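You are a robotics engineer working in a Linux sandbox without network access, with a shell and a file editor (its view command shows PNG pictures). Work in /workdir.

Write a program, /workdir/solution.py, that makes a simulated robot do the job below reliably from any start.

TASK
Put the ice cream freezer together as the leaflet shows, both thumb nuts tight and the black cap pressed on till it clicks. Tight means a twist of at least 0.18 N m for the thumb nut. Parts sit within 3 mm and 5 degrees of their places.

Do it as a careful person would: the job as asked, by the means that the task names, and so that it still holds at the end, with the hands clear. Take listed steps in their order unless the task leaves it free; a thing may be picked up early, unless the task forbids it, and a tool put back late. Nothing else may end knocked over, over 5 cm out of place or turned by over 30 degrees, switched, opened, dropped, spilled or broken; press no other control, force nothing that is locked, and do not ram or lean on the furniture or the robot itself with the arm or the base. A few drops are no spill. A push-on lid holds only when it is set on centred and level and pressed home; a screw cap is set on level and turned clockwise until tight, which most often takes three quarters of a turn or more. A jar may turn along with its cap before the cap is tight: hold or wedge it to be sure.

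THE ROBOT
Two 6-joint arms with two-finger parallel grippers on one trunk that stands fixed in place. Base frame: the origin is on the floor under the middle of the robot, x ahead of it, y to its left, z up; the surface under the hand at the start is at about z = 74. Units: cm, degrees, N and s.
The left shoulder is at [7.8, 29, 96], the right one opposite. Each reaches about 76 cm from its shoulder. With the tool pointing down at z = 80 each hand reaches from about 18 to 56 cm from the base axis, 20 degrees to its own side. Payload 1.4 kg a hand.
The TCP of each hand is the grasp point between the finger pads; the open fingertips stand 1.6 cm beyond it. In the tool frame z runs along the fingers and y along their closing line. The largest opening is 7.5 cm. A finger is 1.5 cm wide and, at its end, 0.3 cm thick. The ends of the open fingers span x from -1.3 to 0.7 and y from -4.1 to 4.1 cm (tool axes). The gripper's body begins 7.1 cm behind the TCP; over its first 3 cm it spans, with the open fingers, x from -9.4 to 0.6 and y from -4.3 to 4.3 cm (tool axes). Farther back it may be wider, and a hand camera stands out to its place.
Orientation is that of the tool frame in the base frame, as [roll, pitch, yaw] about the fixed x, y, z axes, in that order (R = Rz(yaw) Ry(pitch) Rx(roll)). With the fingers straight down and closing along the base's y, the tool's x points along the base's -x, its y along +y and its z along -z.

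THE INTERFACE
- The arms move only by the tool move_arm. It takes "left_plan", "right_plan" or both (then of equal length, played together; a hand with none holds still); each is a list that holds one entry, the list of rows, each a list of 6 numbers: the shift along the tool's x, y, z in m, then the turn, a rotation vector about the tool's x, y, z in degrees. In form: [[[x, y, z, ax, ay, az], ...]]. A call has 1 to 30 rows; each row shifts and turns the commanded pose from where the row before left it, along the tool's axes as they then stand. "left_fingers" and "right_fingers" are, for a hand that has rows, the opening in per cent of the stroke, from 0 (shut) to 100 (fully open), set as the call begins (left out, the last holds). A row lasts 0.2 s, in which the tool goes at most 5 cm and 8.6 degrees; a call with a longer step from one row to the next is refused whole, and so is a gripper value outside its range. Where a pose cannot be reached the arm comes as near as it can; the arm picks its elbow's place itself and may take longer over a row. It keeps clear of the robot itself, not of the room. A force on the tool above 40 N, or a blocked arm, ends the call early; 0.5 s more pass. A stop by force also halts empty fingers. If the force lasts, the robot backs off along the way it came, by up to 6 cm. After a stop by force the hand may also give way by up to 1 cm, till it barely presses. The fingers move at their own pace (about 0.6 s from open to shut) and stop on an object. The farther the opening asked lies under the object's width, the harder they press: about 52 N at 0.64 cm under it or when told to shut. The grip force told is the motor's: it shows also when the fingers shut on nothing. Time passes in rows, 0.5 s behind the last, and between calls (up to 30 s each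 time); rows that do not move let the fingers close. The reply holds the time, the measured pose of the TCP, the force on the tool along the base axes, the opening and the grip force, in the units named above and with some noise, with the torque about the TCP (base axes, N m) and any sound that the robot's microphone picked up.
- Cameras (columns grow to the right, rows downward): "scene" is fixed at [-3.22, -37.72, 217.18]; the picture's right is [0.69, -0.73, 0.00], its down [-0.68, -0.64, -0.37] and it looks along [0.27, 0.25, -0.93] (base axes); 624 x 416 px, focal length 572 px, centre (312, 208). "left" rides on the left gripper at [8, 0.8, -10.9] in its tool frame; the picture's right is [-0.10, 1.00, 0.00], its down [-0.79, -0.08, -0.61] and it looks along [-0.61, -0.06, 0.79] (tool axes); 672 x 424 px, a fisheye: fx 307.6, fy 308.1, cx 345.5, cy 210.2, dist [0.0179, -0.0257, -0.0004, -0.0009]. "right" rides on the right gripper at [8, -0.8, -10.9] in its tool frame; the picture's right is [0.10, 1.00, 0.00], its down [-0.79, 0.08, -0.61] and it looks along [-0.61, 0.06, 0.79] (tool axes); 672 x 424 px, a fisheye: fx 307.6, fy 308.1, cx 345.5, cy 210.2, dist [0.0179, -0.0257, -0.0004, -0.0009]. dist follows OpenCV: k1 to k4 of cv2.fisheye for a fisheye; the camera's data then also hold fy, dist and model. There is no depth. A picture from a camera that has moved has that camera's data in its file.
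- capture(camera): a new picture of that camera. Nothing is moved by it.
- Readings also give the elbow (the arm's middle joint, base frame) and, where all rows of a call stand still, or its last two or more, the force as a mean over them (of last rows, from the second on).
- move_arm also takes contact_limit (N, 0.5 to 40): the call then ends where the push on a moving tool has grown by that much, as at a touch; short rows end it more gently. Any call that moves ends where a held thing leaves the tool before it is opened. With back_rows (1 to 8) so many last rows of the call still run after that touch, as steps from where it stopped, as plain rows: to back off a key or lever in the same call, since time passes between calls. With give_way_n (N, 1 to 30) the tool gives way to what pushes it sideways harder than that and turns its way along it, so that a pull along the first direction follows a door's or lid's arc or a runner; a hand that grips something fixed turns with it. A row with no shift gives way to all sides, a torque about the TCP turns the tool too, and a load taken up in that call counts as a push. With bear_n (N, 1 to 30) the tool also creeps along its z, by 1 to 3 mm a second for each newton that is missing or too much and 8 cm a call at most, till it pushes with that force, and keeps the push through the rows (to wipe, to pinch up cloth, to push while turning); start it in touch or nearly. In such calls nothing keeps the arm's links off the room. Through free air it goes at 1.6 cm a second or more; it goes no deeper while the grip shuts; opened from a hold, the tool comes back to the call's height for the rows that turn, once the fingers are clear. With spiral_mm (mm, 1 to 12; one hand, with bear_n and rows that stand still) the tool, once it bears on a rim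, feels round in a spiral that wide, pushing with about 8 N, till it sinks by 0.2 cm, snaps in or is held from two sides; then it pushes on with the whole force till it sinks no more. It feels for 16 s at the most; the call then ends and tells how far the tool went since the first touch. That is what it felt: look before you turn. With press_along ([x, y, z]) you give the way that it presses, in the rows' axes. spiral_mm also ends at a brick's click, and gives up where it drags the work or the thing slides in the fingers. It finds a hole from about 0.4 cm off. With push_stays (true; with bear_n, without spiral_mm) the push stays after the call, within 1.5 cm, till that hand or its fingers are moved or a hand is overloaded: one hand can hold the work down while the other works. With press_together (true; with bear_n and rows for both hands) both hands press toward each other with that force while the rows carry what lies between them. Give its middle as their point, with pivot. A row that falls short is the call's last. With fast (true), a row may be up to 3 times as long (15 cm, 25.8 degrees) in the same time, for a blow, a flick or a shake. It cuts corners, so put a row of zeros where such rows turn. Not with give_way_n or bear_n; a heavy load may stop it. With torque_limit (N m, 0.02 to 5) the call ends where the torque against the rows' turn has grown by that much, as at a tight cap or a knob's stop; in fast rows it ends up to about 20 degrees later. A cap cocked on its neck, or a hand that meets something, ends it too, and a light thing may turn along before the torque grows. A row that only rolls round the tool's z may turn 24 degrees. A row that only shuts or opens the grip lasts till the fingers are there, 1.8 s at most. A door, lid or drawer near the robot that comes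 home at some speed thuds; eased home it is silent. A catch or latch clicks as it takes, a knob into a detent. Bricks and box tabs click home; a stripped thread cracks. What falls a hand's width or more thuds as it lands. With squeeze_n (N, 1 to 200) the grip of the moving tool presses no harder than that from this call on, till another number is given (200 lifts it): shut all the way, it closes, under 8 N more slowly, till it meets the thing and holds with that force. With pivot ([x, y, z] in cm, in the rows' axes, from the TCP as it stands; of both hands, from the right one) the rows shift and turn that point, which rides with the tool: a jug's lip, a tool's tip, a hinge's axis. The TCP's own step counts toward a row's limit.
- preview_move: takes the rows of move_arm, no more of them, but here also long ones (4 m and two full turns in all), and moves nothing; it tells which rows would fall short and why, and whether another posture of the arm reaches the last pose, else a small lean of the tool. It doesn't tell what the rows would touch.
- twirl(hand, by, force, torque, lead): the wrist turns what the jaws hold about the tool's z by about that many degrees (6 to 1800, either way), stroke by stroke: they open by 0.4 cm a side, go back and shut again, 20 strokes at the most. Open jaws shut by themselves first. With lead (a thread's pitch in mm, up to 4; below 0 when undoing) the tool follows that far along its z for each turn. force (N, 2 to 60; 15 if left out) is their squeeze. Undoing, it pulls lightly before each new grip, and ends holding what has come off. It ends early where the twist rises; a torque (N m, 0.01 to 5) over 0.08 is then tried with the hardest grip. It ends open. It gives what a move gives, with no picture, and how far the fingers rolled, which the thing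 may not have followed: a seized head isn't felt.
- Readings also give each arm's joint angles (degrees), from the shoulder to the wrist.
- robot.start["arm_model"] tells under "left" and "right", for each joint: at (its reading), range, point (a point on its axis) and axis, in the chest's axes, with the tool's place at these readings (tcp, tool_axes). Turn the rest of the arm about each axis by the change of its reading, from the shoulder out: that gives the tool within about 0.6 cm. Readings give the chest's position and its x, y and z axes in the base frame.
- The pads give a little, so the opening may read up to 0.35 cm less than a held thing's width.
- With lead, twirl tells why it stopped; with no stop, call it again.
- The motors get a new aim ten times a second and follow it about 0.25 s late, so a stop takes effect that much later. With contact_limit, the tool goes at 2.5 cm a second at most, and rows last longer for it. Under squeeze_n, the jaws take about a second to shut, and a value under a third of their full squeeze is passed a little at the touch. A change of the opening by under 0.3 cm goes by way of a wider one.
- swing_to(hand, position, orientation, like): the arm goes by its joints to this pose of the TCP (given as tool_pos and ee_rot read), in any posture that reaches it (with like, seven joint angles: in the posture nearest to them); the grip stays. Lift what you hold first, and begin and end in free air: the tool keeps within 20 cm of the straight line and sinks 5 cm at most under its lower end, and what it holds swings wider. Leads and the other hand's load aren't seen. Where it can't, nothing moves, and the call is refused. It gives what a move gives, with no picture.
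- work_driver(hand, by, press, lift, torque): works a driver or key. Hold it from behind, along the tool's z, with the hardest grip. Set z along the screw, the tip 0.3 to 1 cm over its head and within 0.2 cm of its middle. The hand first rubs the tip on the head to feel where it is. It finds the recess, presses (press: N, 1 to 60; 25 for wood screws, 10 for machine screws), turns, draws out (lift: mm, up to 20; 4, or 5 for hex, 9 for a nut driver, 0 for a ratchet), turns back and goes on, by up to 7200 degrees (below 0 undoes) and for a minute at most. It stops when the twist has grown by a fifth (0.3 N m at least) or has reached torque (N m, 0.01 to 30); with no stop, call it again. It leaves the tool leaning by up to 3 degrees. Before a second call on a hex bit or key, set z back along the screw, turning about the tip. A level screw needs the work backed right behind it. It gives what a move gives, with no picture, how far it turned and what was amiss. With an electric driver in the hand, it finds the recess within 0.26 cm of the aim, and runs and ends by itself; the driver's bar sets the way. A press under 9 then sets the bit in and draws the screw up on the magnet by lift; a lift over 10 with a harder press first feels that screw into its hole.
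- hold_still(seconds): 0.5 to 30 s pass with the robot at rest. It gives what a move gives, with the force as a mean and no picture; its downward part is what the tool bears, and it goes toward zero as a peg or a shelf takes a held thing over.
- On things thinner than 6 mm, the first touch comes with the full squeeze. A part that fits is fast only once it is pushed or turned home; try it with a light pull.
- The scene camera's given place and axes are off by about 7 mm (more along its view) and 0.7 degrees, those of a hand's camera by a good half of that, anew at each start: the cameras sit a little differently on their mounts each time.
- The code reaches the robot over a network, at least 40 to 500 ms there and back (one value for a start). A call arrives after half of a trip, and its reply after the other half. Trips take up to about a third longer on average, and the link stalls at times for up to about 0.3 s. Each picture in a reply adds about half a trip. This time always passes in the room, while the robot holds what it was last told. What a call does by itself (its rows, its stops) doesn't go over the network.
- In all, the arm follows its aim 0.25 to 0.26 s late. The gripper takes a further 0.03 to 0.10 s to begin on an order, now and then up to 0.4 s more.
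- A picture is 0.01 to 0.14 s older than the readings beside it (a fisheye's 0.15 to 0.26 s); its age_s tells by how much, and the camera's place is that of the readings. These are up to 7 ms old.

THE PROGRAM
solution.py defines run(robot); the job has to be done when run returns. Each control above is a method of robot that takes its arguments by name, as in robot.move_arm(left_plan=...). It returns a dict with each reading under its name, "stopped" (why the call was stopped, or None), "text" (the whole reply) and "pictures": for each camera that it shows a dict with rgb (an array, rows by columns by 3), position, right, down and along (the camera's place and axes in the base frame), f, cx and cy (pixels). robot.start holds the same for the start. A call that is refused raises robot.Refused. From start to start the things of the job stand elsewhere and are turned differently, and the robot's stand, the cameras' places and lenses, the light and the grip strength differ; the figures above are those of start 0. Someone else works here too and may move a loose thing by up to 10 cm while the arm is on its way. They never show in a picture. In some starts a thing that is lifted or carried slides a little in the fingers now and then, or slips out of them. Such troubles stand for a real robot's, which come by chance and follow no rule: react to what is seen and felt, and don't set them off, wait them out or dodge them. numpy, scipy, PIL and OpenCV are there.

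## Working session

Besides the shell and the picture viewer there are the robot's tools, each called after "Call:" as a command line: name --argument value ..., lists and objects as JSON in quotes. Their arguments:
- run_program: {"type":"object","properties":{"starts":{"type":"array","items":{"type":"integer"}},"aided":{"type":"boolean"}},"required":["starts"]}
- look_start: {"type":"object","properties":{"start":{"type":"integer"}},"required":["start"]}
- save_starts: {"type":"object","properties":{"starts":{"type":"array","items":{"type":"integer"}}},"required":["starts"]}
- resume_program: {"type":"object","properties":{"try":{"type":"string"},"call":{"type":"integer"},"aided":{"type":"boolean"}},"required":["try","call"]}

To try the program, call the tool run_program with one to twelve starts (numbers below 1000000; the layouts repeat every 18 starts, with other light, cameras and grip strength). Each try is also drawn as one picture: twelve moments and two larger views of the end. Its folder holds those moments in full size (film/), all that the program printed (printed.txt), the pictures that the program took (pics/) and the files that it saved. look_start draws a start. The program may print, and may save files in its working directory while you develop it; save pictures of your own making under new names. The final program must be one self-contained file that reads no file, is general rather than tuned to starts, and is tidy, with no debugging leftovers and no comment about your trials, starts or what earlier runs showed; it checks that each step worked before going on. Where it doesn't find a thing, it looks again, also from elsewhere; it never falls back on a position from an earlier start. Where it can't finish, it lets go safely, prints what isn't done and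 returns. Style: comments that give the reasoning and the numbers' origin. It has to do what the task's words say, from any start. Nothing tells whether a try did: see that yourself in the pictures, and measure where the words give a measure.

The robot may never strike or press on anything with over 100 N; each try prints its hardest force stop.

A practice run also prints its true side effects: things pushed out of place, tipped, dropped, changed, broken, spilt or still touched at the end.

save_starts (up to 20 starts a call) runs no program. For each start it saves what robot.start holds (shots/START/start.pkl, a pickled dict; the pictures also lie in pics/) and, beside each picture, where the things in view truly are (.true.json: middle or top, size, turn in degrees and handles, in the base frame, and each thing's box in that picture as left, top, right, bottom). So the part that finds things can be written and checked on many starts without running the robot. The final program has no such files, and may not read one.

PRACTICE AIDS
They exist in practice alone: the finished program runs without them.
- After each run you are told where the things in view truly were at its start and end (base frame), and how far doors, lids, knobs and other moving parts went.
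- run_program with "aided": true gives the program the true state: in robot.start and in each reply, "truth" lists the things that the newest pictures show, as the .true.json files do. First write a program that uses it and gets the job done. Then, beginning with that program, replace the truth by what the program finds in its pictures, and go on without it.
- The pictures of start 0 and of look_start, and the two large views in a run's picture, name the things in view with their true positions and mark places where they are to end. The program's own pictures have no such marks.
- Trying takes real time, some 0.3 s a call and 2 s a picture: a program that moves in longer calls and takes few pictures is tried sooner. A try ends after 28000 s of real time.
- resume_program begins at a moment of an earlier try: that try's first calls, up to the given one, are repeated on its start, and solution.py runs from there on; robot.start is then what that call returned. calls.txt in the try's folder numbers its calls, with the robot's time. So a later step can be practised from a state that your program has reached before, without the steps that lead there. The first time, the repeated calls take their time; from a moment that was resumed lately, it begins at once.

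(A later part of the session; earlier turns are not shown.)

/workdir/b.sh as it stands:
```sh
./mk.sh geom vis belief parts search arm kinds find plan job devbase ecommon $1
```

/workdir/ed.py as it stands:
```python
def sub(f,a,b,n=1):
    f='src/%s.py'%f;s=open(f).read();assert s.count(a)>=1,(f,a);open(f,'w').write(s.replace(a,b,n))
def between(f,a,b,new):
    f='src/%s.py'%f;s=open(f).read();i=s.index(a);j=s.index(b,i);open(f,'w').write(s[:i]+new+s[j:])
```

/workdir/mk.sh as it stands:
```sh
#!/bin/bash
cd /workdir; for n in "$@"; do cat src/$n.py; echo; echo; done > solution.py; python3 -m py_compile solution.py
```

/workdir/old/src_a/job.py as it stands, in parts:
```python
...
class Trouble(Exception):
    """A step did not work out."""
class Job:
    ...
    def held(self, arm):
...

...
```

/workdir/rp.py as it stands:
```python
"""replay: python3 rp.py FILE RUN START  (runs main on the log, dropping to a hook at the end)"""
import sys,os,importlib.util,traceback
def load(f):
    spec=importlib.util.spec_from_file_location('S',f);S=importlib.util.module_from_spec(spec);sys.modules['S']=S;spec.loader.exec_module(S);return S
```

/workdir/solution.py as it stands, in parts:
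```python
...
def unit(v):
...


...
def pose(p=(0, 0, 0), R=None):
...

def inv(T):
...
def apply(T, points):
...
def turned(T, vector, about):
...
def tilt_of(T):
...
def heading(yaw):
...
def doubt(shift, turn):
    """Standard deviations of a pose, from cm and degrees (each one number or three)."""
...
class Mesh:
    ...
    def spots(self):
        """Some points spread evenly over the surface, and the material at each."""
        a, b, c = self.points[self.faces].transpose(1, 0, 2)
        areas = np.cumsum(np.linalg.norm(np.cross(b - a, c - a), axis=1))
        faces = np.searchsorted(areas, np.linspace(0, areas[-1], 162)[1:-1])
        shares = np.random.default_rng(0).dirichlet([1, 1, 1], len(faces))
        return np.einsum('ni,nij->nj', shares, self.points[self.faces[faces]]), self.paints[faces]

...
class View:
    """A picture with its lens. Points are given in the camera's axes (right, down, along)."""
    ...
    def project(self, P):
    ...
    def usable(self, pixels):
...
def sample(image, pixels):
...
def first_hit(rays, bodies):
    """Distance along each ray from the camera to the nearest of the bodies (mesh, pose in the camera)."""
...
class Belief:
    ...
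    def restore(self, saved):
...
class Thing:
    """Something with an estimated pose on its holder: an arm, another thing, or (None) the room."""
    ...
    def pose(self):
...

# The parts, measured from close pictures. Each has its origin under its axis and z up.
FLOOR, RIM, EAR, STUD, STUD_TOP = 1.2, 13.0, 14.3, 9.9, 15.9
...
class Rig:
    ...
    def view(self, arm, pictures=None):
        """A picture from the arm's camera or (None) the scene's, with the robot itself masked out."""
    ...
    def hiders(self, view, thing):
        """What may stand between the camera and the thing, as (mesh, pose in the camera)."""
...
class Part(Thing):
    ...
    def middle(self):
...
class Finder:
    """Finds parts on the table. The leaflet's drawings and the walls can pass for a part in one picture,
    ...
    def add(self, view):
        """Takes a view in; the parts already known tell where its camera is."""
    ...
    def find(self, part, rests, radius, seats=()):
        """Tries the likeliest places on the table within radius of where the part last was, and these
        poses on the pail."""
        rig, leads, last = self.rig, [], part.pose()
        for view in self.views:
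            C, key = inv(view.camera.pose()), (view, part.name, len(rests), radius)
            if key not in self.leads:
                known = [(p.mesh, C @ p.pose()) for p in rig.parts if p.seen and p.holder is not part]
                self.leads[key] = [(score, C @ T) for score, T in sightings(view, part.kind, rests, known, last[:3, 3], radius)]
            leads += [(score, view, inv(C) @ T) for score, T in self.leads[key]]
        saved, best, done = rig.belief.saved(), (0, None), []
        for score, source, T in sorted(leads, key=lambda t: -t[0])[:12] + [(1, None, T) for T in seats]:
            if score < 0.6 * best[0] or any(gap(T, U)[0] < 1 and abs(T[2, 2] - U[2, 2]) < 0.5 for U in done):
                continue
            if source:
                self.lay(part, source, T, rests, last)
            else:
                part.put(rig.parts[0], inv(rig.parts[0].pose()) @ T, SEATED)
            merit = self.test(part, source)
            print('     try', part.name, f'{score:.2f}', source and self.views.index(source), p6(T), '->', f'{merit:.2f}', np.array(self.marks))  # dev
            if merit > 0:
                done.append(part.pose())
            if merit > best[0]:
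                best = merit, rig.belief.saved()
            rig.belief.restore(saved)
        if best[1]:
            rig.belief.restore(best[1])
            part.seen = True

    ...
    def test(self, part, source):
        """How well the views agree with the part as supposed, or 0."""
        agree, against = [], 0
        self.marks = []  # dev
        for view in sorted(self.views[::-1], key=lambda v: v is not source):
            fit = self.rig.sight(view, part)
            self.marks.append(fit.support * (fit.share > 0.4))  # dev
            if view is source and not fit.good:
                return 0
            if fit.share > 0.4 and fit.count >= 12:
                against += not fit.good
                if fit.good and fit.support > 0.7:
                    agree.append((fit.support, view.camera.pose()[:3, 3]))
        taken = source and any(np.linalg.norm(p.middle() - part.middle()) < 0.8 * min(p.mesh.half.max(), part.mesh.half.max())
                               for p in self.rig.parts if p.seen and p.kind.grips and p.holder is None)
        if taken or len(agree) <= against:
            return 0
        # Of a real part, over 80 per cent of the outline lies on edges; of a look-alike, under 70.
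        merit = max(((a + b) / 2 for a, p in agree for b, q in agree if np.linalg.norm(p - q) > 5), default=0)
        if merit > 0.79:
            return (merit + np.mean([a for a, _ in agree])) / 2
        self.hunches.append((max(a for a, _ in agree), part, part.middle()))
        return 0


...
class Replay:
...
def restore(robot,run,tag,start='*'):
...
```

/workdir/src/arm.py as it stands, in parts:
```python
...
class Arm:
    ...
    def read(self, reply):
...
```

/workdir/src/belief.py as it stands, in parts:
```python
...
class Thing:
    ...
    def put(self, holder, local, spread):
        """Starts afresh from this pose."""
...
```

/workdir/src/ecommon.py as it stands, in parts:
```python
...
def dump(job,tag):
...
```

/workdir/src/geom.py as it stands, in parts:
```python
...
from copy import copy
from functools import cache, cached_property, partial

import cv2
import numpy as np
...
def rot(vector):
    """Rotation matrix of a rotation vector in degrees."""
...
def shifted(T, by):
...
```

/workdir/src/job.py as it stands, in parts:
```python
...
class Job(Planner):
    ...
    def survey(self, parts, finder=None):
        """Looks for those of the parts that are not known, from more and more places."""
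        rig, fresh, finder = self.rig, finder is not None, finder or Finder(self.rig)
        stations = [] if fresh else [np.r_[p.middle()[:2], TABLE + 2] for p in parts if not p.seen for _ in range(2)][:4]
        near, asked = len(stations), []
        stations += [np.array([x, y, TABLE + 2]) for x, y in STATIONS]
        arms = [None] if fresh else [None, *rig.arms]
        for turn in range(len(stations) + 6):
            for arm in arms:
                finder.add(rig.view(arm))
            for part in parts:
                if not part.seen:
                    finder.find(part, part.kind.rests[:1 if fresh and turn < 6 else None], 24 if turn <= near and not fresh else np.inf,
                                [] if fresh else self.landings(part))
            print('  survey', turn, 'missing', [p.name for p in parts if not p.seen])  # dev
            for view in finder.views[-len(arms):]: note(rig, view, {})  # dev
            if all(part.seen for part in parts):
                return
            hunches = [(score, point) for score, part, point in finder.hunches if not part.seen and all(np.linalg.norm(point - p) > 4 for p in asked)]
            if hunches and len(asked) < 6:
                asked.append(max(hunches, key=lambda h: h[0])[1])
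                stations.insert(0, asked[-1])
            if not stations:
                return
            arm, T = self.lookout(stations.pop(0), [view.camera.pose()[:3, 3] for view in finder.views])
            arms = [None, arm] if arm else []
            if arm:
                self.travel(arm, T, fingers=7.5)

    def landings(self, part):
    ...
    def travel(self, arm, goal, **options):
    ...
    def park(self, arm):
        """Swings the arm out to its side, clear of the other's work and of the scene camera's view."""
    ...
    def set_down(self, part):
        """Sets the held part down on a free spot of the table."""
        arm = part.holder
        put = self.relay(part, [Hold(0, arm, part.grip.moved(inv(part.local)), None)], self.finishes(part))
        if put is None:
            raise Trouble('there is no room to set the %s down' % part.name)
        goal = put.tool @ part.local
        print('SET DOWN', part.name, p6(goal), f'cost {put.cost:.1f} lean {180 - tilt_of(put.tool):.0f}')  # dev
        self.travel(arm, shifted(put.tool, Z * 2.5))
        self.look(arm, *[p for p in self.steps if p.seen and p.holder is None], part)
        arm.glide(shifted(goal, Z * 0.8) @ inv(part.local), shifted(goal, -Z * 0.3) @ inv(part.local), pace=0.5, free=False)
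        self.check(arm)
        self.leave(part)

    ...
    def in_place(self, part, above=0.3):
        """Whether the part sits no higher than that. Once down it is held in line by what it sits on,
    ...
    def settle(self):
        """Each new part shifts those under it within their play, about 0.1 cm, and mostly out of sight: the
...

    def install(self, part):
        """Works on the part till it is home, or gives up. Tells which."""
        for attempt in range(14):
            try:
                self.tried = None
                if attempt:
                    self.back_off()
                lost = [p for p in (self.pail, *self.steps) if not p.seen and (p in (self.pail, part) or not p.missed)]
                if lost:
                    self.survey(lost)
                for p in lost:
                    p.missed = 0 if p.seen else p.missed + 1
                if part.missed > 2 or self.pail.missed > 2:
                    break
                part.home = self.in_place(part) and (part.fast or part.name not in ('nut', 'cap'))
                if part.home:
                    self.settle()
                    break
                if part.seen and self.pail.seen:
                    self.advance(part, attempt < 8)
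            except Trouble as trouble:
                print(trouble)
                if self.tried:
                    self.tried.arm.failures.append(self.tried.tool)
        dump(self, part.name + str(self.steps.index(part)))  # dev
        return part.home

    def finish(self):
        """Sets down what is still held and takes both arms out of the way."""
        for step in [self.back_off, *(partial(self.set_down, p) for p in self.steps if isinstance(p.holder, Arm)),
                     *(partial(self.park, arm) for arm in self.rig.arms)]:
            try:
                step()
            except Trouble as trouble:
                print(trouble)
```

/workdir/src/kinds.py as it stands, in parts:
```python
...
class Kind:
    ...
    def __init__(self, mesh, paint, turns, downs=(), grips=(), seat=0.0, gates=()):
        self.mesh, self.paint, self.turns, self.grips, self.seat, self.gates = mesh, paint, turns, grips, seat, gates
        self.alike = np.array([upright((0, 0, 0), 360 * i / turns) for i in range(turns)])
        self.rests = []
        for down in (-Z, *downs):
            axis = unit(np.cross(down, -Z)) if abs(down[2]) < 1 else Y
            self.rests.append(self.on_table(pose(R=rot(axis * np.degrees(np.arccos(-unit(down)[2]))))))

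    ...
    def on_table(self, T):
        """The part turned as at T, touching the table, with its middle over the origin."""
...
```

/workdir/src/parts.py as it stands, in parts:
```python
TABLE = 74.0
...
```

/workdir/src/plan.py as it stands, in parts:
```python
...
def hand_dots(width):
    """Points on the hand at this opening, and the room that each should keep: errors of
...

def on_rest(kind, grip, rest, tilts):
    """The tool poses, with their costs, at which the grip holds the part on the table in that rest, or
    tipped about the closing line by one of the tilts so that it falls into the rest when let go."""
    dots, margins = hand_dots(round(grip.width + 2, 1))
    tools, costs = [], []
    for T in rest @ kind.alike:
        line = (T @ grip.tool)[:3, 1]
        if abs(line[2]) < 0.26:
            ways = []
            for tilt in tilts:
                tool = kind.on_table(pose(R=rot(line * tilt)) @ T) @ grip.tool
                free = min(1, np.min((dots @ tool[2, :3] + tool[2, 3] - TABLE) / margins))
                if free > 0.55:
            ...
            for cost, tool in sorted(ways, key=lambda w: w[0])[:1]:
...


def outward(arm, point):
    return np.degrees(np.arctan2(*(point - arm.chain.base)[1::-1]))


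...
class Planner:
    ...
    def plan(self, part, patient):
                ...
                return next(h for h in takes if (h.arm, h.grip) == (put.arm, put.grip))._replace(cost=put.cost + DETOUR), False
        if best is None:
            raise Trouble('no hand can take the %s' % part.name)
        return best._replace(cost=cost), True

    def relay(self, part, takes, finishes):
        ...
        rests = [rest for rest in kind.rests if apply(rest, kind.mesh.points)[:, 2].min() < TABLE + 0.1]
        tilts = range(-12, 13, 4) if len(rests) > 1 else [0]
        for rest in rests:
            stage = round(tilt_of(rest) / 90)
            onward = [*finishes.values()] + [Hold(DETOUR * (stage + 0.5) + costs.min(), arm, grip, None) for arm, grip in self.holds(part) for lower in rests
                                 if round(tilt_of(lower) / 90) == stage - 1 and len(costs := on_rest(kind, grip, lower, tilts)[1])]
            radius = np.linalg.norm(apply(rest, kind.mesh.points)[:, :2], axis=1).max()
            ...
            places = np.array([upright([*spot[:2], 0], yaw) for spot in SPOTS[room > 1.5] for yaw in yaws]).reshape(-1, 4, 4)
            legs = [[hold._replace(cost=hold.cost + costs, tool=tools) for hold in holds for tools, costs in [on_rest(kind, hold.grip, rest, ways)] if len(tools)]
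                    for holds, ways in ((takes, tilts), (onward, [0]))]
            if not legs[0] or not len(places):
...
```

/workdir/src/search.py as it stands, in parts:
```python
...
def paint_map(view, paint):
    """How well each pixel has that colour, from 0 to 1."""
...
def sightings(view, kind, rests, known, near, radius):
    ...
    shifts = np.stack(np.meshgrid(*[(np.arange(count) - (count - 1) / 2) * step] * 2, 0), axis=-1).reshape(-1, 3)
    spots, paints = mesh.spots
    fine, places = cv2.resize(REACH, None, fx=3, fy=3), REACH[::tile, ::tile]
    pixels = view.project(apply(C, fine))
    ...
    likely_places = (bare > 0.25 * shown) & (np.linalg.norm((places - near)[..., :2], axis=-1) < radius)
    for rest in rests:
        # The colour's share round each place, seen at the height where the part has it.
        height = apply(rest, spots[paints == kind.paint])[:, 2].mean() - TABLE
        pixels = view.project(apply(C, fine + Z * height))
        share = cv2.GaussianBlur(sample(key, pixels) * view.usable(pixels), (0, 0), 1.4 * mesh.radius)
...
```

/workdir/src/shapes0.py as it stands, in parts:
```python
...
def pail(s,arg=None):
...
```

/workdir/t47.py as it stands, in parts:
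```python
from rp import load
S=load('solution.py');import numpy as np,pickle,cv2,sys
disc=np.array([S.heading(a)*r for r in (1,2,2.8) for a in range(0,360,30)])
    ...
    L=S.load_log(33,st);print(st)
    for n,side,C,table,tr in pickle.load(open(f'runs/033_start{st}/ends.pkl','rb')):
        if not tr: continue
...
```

```bash
cd /workdir && rm -rf old/src_e && cp -r src old/src_e && cat > /tmp/p.py <<'E'
from ed import *
sub('vis','''        """Some points spread evenly over the surface, and the material at each."""''','''        """Some points spread evenly over the surface, and the material and the normal at each."""''')
sub('vis',"self.points[self.faces[faces]]), self.paints[faces]","self.points[self.faces[faces]]), self.paints[faces], self.normals[faces]")
sub('search',"    spots, paints = mesh.spots\n","    spots, materials, normals = mesh.spots\n")
sub('search',"""    for rest in rests:
""","""    for rest in rests:
        # Polished tin mirrors the table, and shows a colour of its own only where it faces up.
        paints = np.where((materials == 'mirror') & (normals @ rest[2, :3] > 0.5), 'tin', materials)
""")
open('src/search.py','a').write('''

def ends_agree(view, T, others):
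    """Whether the view shows the lying canister this way round (T: in the camera), from -1 to 1. Its ends
    have the same outline, but the mouth shows the tin's colour while the bottom mirrors the table."""
    vote = 0
    for height, outward in ((0, -1), (11.2, 1)):
        ring = apply(T, [2 * heading(yaw) + Z * height for yaw in range(0, 360, 20)])
        pixels = view.project(ring)
        shown = (unit(ring) @ T[:3, 2] * outward < -0.2) & view.usable(pixels) & (first_hit(unit(ring), others) > np.linalg.norm(ring, axis=1))
        vote += outward * np.mean(shown * (2 * sample(paint_map(view, 'tin'), pixels)[:] - 1))
    return vote
'''.replace('[:]',''))
sub('find',"""        saved, best, done =""","""        if part.name == 'canister':  # lying, it may as well be the other way round
            leads += [(score, view, turned(T, T[:3, 0] * 180, apply(T, part.mesh.middle))) for score, view, T in leads if tilt_of(T) > 45]
        saved, best, done =""")
sub('find',"""        if merit > 0.79:
""","""        sure = part.name != 'canister' or tilt_of(part.pose()) < 45 or 0.5 < sum(
            ends_agree(view, inv(view.camera.pose()) @ part.pose(), self.rig.hiders(view, part)) for view in self.views)
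        if merit > 0.79 and sure:
""")
E
python3 /tmp/p.py 2>&1 || PYTHONPATH=. python3 /tmp/p.py; ./b.sh m1; cat > t48.py <<'E'
from rp import load
S=load('solution.py');import numpy as np,pickle,cv2,sys,time
for st in (9,5):
    R=S.Replay(33,st);L=R.log
    E=pickle.load(open(f'runs/033_start{st}/ends.pkl','rb'))
    for ks in ((0,1),(2,3),(4,5),(6,7,8)):
        R.start=[r for n,k,r in L[:pickle.load(open(f'runs/033_start{st}/state_lyingcanister.pkl','rb'))['n']+1] if n!='capture' and isinstance(r,dict)][-1]
        job=S.restore(R,33,'lyingcanister',st);can=job.steps[0];can.seen=False;F=S.Finder(job.rig);t0=time.time()
        for k in ks:
            n,side,C,table,tr=E[k]
            v=S.View(L[n][2]['pictures'][side]);v.arm=None;v.table=table;v.camera=S.Thing(job.rig.belief,'c',None,None,C,S.doubt(0.3,0.5));F.add(v)
        F.find(can,can.kind.rests,np.inf);print(st,ks,can.seen,can.middle(),can.pose()[:3,2],tr and tr[0]['centre'],round(time.time()-t0,1))
E
python3 t48.py
```

```text
     try canister 0.63 1 [ 74.18  17.34  78.   -61.86  73.72  61.86] -> 0.00 [0.6  0.65]
     try canister 0.63 1 [ 76.13  28.36  78.    76.58  64.26 -76.58] -> 0.00 [0.54]
     try canister 0.60 1 [ 43.49  51.51  78.    61.86  73.72 -61.86] -> 0.00 [0.85 0.86]
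     try canister 0.60 1 [ 45.43  40.49  78.   -76.58  64.26  76.58] -> 0.00 [0.87 0.9 ]
     try canister 0.58 1 [ 75.2   24.1   78.    73.68  66.34 -73.68] -> 0.00 [0.54]
     try canister 0.58 1 [ 74.03  12.97  78.   -64.84  72.01  64.84] -> 0.00 [0.5]
     try canister 0.56 0 [ 74.42  28.98  78.    67.81  70.22 -67.81] -> 0.00 [0.62 0.53]
     try canister 0.56 0 [ 74.81  17.79  78.   -70.75  68.32  70.75] -> 0.00 [0.52]
     try canister 0.55 0 [ 45.34  40.95  78.   -67.81  70.22  67.81] -> 0.00 [0.9  0.88]
     try canister 0.55 0 [ 45.73  52.13  78.    70.75  68.32 -70.75] -> 0.00 [0.86 0.85]
     try canister 0.54 1 [ 71.09  37.03  78.    49.78  79.66 -49.78] -> 0.00 [0.5]
     try canister 0.54 1 [ 75.99  26.97  78.   -87.95  54.96  87.95] -> 0.00 [0.48]
9 (0, 1) False [45.44 46.3  77.96] [-0.05 -1.    0.03] [45.0, 45.8, 78.0] 21.2
     try canister 0.84 1 [ 74.12  16.56  78.    73.68  66.34 -73.68] -> 0.00 [0.   0.38]
     try canister 0.84 1 [ 72.95   5.44  78.   -64.84  72.01  64.84] -> 0.00 [0.79 0.34]
     try canister 0.68 0 [ 44.8   40.95  78.   -67.81  70.22  67.81] -> 0.92 [0.94 0.9 ]
     try canister 0.68 0 [ 45.2   52.13  78.    70.75  68.32 -70.75] -> 0.00 [0.94 0.82]
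     try canister 0.65 1 [ 67.35  18.58  78.    79.46  62.08 -79.46] -> 0.00 [0.   0.37]
     try canister 0.65 1 [ 64.65   7.73  78.   -58.86  75.34  58.86] -> 0.00 [0.   0.37]
     try canister 0.65 1 [ 45.2   51.59  78.    70.75  68.32 -70.75] -> 0.00 [0.81 0.81]
     try canister 0.63 0 [ 74.42  37.05  78.    67.81  70.22 -67.81] -> 0.00 [0.65 0.41]
     try canister 0.63 0 [ 74.81  25.87  78.   -70.75  68.32  70.75] -> 0.00 [0.75 0.29]
     try canister 0.56 1 [ 77.05  27.65  78.   -79.46  62.08  79.46] -> 0.00 [0.61 0.46]
     try canister 0.56 1 [ 74.34  38.51  78.    58.86  75.34 -58.86] -> 0.00 [0.68 0.43]
9 (2, 3) True [45.41 46.24 78.02] [ 0.04  1.   -0.01] [45.0, 45.8, 78.0] 23.9
     try canister 0.79 0 [ 44.8   40.95  78.   -67.81  70.22  67.81] -> 0.95 [0.96 0.94]
     try canister 0.79 0 [ 45.2   52.13  78.    70.75  68.32 -70.75] -> 0.00 [0.95 0.75]
     try canister 0.66 1 [ 45.73  51.59  78.    70.75  68.32 -70.75] -> 0.00 [0.7  0.94]
9 (4, 5) True [45.47 46.35 78.01] [ 0.04  1.   -0.  ] [45.0, 45.8, 78.0] 32.8
     try canister 0.76 1 [ 43.73  40.95  78.   -67.81  70.22  67.81] -> 0.00 [0.96 0.89 0.87]
     try canister 0.76 1 [ 44.12  52.13  78.    70.75  68.32 -70.75] -> 0.00 [0.95 0.78 0.82]
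     try canister 0.74 1 [ 16.27  38.13  78.    67.81  70.22 -67.81] -> 0.00 [0. 0. 0.]
     try canister 0.74 1 [ 16.66  26.95  78.   -70.75  68.32  70.75] -> 0.00 [0. 0. 0.]
     try canister 0.67 1 [ 16.27  33.82  78.    67.81  70.22 -67.81] -> 0.00 [0. 0. 0.]
     try canister 0.67 1 [ 16.66  22.64  78.   -70.75  68.32  70.75] -> 0.00 [0. 0. 0.]
     try canister 0.62 0 [ 76.04  28.44  78.    67.81  70.22 -67.81] -> 0.00 [0.74 0.52 0.57]
     try canister 0.62 0 [ 76.43  17.25  78.   -70.75  68.32  70.75] -> 0.00 [0.63 0.53 0.46]
     try canister 0.62 0 [ 45.58  51.56  78.    73.68  66.34 -73.68] -> 0.00 [0.   0.9  0.96]
     try canister 0.62 0 [ 44.42  40.44  78.   -64.84  72.01  64.84] -> 0.00 [0.89 0.89 0.94]
     try canister 0.58 2 [ 72.89  17.52  78.   -55.85  76.87  55.85] -> 0.00 [0.56 0.64 0.47]
     try canister 0.58 2 [ 76.34  28.17  78.    82.32  59.81 -82.32] -> 0.00 [0.51]
9 (6, 7, 8) False [45.44 46.3  77.96] [-0.05 -1.    0.03] [45.0, 45.8, 78.0] 42.2
     try canister 0.68 1 [ 26.5   61.41  78.   -67.81  70.22  67.81] -> 0.89 [0.96 0.82]
     try canister 0.68 1 [ 26.89  72.59  78.    70.75  68.32 -70.75] -> 0.00 [0.74 0.71]
     try canister 0.55 0 [ 26.89  72.59  78.    70.75  68.32 -70.75] -> 0.00 [0.7  0.73]
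5 (0, 1) True [26.59 66.89 77.94] [ 0.04  1.   -0.01] [26.9, 66.7, 78.0] 13.3
     try canister 0.75 1 [ 26.5   61.41  78.   -67.81  70.22  67.81] -> 0.94 [0.94 0.94]
     try canister 0.75 1 [ 26.89  72.59  78.    70.75  68.32 -70.75] -> 0.00 [0.74 0.94]
     try canister 0.65 0 [ 25.96  72.59  78.    67.81  70.22 -67.81] -> 0.00 [0.95 0.74]
5 (2, 3) True [26.68 66.97 77.85] [ 0.04  1.   -0.  ] [26.9, 66.7, 78.0] 20.5
     try canister 0.65 0 [ 25.96  61.41  78.   -67.81  70.22  67.81] -> 0.87 [0.92 0.81]
     try canister 0.65 0 [ 26.35  72.59  78.    70.75  68.32 -70.75] -> 0.00 [0.86 0.72]
     try canister 0.65 1 [ 26.89  72.59  78.    70.75  68.32 -70.75] -> 0.00 [0.72 0.86]
     try canister 0.53 0 [ 63.41  11.54  78.   -90.73  52.38  90.73] -> 0.00 [0.]
     try canister 0.53 0 [ 57.82  21.23  78.    46.72  80.93 -46.72] -> 0.00 [0.]
5 (4, 5) True [26.61 66.98 77.96] [ 0.05  1.   -0.01] [26.9, 66.7, 78.0] 14.7
     try canister 0.77 1 [ 25.96  72.59  78.    67.81  70.22 -67.81] -> 0.00 [0.95 0.67 0.75]
     try canister 0.77 1 [ 26.35  61.41  78.   -70.75  68.32  70.75] -> 0.91 [0.96 0.85 0.89]
     try canister 0.75 2 [ 26.89  72.59  78.    70.75  68.32 -70.75] -> 0.00 [0.69 0.94 0.77]
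     try canister 0.70 1 [ 70.58  21.27  78.    79.46  62.08 -79.46] -> 0.00 [0.93 0.   0.  ]
     try canister 0.70 1 [ 67.88  10.42  78.   -58.86  75.34  58.86] -> 0.00 [0.91 0.   0.  ]
     try canister 0.68 0 [ 26.89  72.59  78.    70.75  68.32 -70.75] -> 0.00 [0.75 0.7  0.94]
5 (6, 7, 8) True [26.54 66.96 77.97] [ 0.03  1.   -0.  ] [26.9, 66.7, 78.0] 23.1
```

```bash
cd /workdir && cat > /tmp/p.py <<'E'
from ed import *
between('plan','def on_rest(','def outward(','''def on_rest(kind, grip, rest, letting_go):
    """The tool poses, with their costs, at which the grip holds the part on the table in that rest. To
    be let go, a part may also be tipped a little about the closing line, or hang just over the table."""
    dots, margins = hand_dots(round(grip.width + 2, 1))
    tilts, drops = (range(-12, 13, 4) if len(kind.rests) > 1 else [0], (0, 0.6)) if letting_go else ([0], [0])
    tools, costs = [], []
    for T in rest @ kind.alike:
        line = (T @ grip.tool)[:3, 1]
        if abs(line[2]) < 0.26:
            ways = []
            for tilt, drop in product(tilts, drops):
                tool = shifted(kind.on_table(pose(R=rot(line * tilt)) @ T) @ grip.tool, Z * drop)
                free = min(1, np.min((dots @ tool[2, :3] + tool[2, 3] - TABLE) / margins))
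                if free > 0.55:
                    ways.append((20 * (1 - free) ** 2 + (tilt / 6) ** 2 + (line[2] / 0.13) ** 2 + 10 * drop, tool))
            for cost, tool in sorted(ways, key=lambda w: w[0])[:1]:
                tools.append(tool)
                costs.append(cost)
    return np.array(tools).reshape(-1, 4, 4), np.array(costs)


''')
sub('plan',"        tilts = range(-12, 13, 4) if len(rests) > 1 else [0]\n","")
sub('plan',"on_rest(kind, grip, lower, tilts)[1]","on_rest(kind, grip, lower, True)[1]")
sub('plan',"on_rest(kind, hold.grip, rest, ways)]","on_rest(kind, hold.grip, rest, letting_go)]")
sub('plan',"for holds, ways in ((takes, tilts), (onward, [0]))]","for holds, letting_go in ((takes, True), (onward, False))]")
sub('plan',"range(-12, 13, 4) if len(kind.rests) > 1 else [0]","range(-12, 13, 4) if kind.topples else [0]")
sub('kinds',"        self.rests = []\n","        self.rests, self.topples = [], bool(downs)\n")
sub('geom',"from functools import cache, cached_property, partial\n","from functools import cache, cached_property\nfrom itertools import product\n")
sub('plan',"""        if best is None:
            raise Trouble('no hand can take the %s' % part.name)
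""","""        if best is None:
            part.seen = False  # it is worth a new look
            raise Trouble('no hand can take the %s' % part.name)
""")
sub('job',"""            arms = [None, arm] if arm else []
            if arm:
                self.travel(arm, T, fingers=7.5)
""","""            arms = [None, arm] if arm and self.attempt(self.travel, arm, T, fingers=7.5) else []
""")
sub('job',"""        goal = put.tool @ part.local
""","""        goal, self.tried = put.tool @ part.local, put
""")
between('job','    def install(self, part):','@@END@@' if 0 else '    def finish(self):','''    def attempt(self, step, *arguments, **options):
        """Tells whether the step went through. If not, the hold that it tried is kept in mind."""
        self.tried = None
        try:
            step(*arguments, **options)
        except Trouble as trouble:
            print(trouble)
            if self.tried:
                self.tried.arm.failures.append(self.tried.tool)
            return False
        return True

    def install(self, part):
        """Works on the part till it is home, or gives up. Tells which."""
        for turn in range(14):
            lost = [p for p in (self.pail, *self.steps) if not p.seen and (p in (self.pail, part) or not p.missed)]
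            if lost:
                self.survey(lost)
            for p in lost:
                p.missed = 0 if p.seen else p.missed + 1
            part.home = self.in_place(part) and (part.fast or part.name not in ('nut', 'cap'))
            if part.home:
                self.settle()
            if part.home or part.missed > 2 or self.pail.missed > 2:
                break
            if part.seen and self.pail.seen and not self.attempt(self.advance, part, turn < 8):
                self.attempt(self.back_off)
        dump(self, part.name + str(self.steps.index(part)))  # dev
        return part.home

''')
s=open('src/job.py').read();i=s.index('    def finish(self):')
open('src/job.py','w').write(s[:i]+'''    def finish(self):
        """Sets down what is still held and takes both arms out of the way."""
        for arm in self.rig.arms:
            for _ in range(3):
                if self.held(arm) and not self.attempt(self.set_down, self.held(arm)):
                    self.attempt(self.back_off)
            self.attempt(self.park, arm)
''')
E
PYTHONPATH=. python3 /tmp/p.py; cat ed.py; sed -n '/def begin/,/def landings/p' src/job.py
```

```text
def sub(f,a,b,n=1):
    f='src/%s.py'%f;s=open(f).read();assert s.count(a)>=1,(f,a);open(f,'w').write(s.replace(a,b,n))
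def between(f,a,b,new):
    f='src/%s.py'%f;s=open(f).read();i=s.index(a);j=s.index(b,i);open(f,'w').write(s[:i]+new+s[j:])
    def begin(self):
        rig, pictures = self.rig, self.rig.robot.start['pictures']
        finder = Finder(rig)
        for arm in rig.arms:
            rig.calibrate(rig.view(arm, pictures))
        for arm in (None, *rig.arms):
            finder.add(rig.view(arm, pictures))
        for arm in rig.arms:
            self.park(arm)
        # Large parts first: they tell where the cameras are, and account for what they hide.
        self.survey(sorted([self.pail, *self.steps], key=lambda p: -p.mesh.radius), finder)
        if self.named('bridge').seen:
            self.rest.put(self.named('bridge'), pose(-Z * 1.2), doubt((0.2, 0.2, 0.02), (0.1, 0.1, 1)))
            self.rest.pass_to(None)
            self.rest.seen = True

    def survey(self, parts, finder=None):
        """Looks for those of the parts that are not known, from more and more places."""
        rig, fresh, finder = self.rig, finder is not None, finder or Finder(self.rig)
        stations = [] if fresh else [np.r_[p.middle()[:2], TABLE + 2] for p in parts if not p.seen for _ in range(2)][:4]
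        near, asked = len(stations), []
        stations += [np.array([x, y, TABLE + 2]) for x, y in STATIONS]
        arms = [None] if fresh else [None, *rig.arms]
        for turn in range(len(stations) + 6):
            for arm in arms:
                finder.add(rig.view(arm))
            for part in parts:
                if not part.seen:
                    finder.find(part, part.kind.rests[:1 if fresh and turn < 6 else None], 24 if turn <= near and not fresh else np.inf,
                                [] if fresh else self.landings(part))
            print('  survey', turn, 'missing', [p.name for p in parts if not p.seen])  # dev
            for view in finder.views[-len(arms):]: note(rig, view, {})  # dev
            if all(part.seen for part in parts):
                return
            hunches = [(score, point) for score, part, point in finder.hunches if not part.seen and all(np.linalg.norm(point - p) > 4 for p in asked)]
            if hunches and len(asked) < 6:
                asked.append(max(hunches, key=lambda h: h[0])[1])
                stations.insert(0, asked[-1])
            if not stations:
                return
            arm, T = self.lookout(stations.pop(0), [view.camera.pose()[:3, 3] for view in finder.views])
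            arms = [None, arm] if arm and self.attempt(self.travel, arm, T, fingers=7.5) else []

    def landings(self, part):
```

```bash
cd /workdir && cat > /tmp/p.py <<'E'
from ed import *
sub('job',"""        for arm in rig.arms:
            self.park(arm)
        # Large""","""        for arm in rig.arms:
            self.attempt(self.park, arm)
        # Large""")
E
PYTHONPATH=. python3 /tmp/p.py; sed 's/^PLAN=.*/PLAN=[(0,2),(1,2),(3,0)]/' src/e13.py > src/e15.py; ./b.sh e15
```

```text
(no output)
```

Call:
run_program --starts '[3,6,9,13]' --aided true

```text
start 3: the program ran to its end; ended at 640 s after 178 calls; force stops 0; side effects: churn bridge is still touched; churn dasher was dropped, not set down; churn can was dropped, not set down; picture: runs/034_start3/film.png
truly, at the start (base frame, cm): freezer pail middle [43.9, 1.1, 81.9], turned -94.0 degrees; cream canister middle [56.1, 28.6, 79.6], turned -137.0 degrees; dasher middle [23.8, 7.9, 81.9], turned -62.0 degrees; canister lid middle [38.4, 35.2, 75.2], turned -92.0 degrees; bridge middle [35.6, -30.2, 75.7], turned -111.0 degrees; crank middle [24.2, -8.9, 76.5], turned -97.0 degrees; thumb nut middle [54.6, -28.7, 74.7], turned -109.0 degrees; thumb nut middle [30.9, -7.7, 74.7], turned 133.0 degrees; crank cap middle [23.5, -24.9, 74.9], turned -177.0 degrees; bridge rest middle [35.6, -30.2, 74.6], turned -111.0 degrees
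truly, at the end (base frame, cm): freezer pail middle [43.9, 1.1, 81.9], turned -94.0 degrees; cream canister middle [53.0, 39.2, 79.6], turned -133.0 degrees; dasher middle [20.1, -4.2, 76.7], turned -11.0 degrees; canister lid middle [38.4, 35.2, 75.2], turned -92.0 degrees; bridge middle [24.3, -51.2, 105.2], turned 132.0 degrees; crank middle [24.2, -8.9, 76.5], turned -97.0 degrees; thumb nut middle [54.6, -28.7, 74.7], turned -109.0 degrees; thumb nut middle [30.9, -7.7, 74.7], turned 133.0 degrees; crank cap middle [23.5, -24.9, 74.9], turned -177.0 degrees; bridge rest middle [35.6, -30.2, 74.6], turned -111.0 degrees

start 6: the program ran to its end; ended at 522 s after 170 calls; force stops 0; side effects: churn bridge is still touched; picture: runs/034_start6/film.png
truly, at the start (base frame, cm): freezer pail middle [40.7, 18.0, 81.9], turned -86.0 degrees; cream canister middle [45.6, 38.3, 79.6], turned -39.0 degrees; dasher middle [57.1, 16.8, 81.9], turned 116.0 degrees; canister lid middle [29.3, 43.4, 75.2], turned 89.0 degrees; bridge middle [54.7, -17.1, 75.7], turned -91.0 degrees; crank middle [33.3, 0.8, 76.5], turned -3.0 degrees; thumb nut middle [36.8, -7.8, 74.7], turned 104.0 degrees; thumb nut middle [24.8, -25.8, 74.7], turned -34.0 degrees; crank cap middle [27.3, 13.6, 74.9], turned 55.0 degrees; bridge rest middle [54.7, -17.1, 74.6], turned -91.0 degrees
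truly, at the end (base frame, cm): freezer pail middle [40.7, 18.0, 81.9], turned -86.0 degrees; cream canister middle [28.3, -14.8, 79.6], turned 20.0 degrees; dasher middle [43.3, 35.0, 81.9], turned -134.0 degrees; canister lid middle [29.3, 43.4, 75.2], turned 89.0 degrees; bridge middle [27.1, -52.0, 104.1], turned 133.0 degrees; crank middle [33.3, 0.8, 76.5], turned -3.0 degrees; thumb nut middle [36.8, -7.8, 74.7], turned 104.0 degrees; thumb nut middle [24.8, -25.8, 74.7], turned -34.0 degrees; crank cap middle [27.3, 13.6, 74.9], turned 55.0 degrees

start 9: the program ran to its end; ended at 1190 s after 356 calls; force stops 0; side effects: churn bridge is still touched; churn dasher was dropped, not set down; churn can was dropped, not set down; picture: runs/034_start9/film.png
truly, at the start (base frame, cm): freezer pail middle [39.3, 22.2, 81.9], turned -179.0 degrees; cream canister middle [62.8, 15.3, 79.6], turned -173.0 degrees; dasher middle [26.4, 40.7, 81.9], turned -100.0 degrees; canister lid middle [57.3, 56.1, 75.2], turned 0.0 degrees; bridge middle [51.6, -12.4, 75.7], turned -102.0 degrees; crank middle [36.0, -5.0, 76.5], turned 161.0 degrees; thumb nut middle [34.8, 9.5, 74.7], turned -165.0 degrees; thumb nut middle [40.5, 4.0, 74.7], turned 165.0 degrees; crank cap middle [56.0, 2.9, 74.9], turned -41.0 degrees; bridge rest middle [51.6, -12.4, 74.6], turned -102.0 degrees
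truly, at the end (base frame, cm): freezer pail middle [39.3, 22.2, 81.9], turned -179.0 degrees; cream canister middle [47.4, 40.4, 79.6], turned -50.0 degrees; dasher middle [24.8, -1.3, 77.5], turned 40.0 degrees; canister lid middle [57.3, 56.1, 75.2], turned 0.0 degrees; bridge middle [27.2, 54.1, 102.8], turned 48.0 degrees; crank middle [36.1, -5.0, 76.5], turned 161.0 degrees; thumb nut middle [34.8, 9.5, 74.7], turned -165.0 degrees; thumb nut middle [40.5, 4.0, 74.7], turned 165.0 degrees; crank cap middle [56.0, 2.9, 74.9], turned -41.0 degrees

start 13: the program ran to its end; ended at 750 s after 273 calls; force stops 0; side effects: churn dasher on the floor; churn dasher was dropped, not set down; churn can was dropped, not set down; picture: runs/034_start13/film.png
truly, at the start (base frame, cm): freezer pail middle [55.9, 6.4, 81.9], turned 74.0 degrees; cream canister middle [41.0, 42.2, 79.6], turned 99.0 degrees; dasher middle [43.9, 26.3, 81.9], turned -177.0 degrees; canister lid middle [57.6, 30.4, 75.2], turned 8.0 degrees; bridge middle [63.3, -23.0, 75.7], turned -96.0 degrees; crank middle [50.7, -18.1, 76.5], turned 44.0 degrees; thumb nut middle [39.3, 9.8, 74.7], turned -120.0 degrees; thumb nut middle [40.7, -0.9, 74.7], turned -131.0 degrees; crank cap middle [45.9, -11.9, 74.9], turned -102.0 degrees
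truly, at the end (base frame, cm): freezer pail middle [55.9, 6.4, 81.9], turned 74.0 degrees; cream canister middle [32.0, -15.3, 79.6], turned -91.0 degrees; canister lid middle [58.9, 30.3, 75.2], turned 2.0 degrees; bridge middle [36.7, 29.7, 74.5], turned -112.0 degrees; crank middle [50.7, -18.1, 76.5], turned 44.0 degrees; thumb nut middle [39.6, 9.7, 74.7], turned -125.0 degrees; thumb nut middle [40.7, -0.9, 74.7], turned -131.0 degrees; crank cap middle [45.9, -11.9, 74.9], turned -102.0 degrees
```

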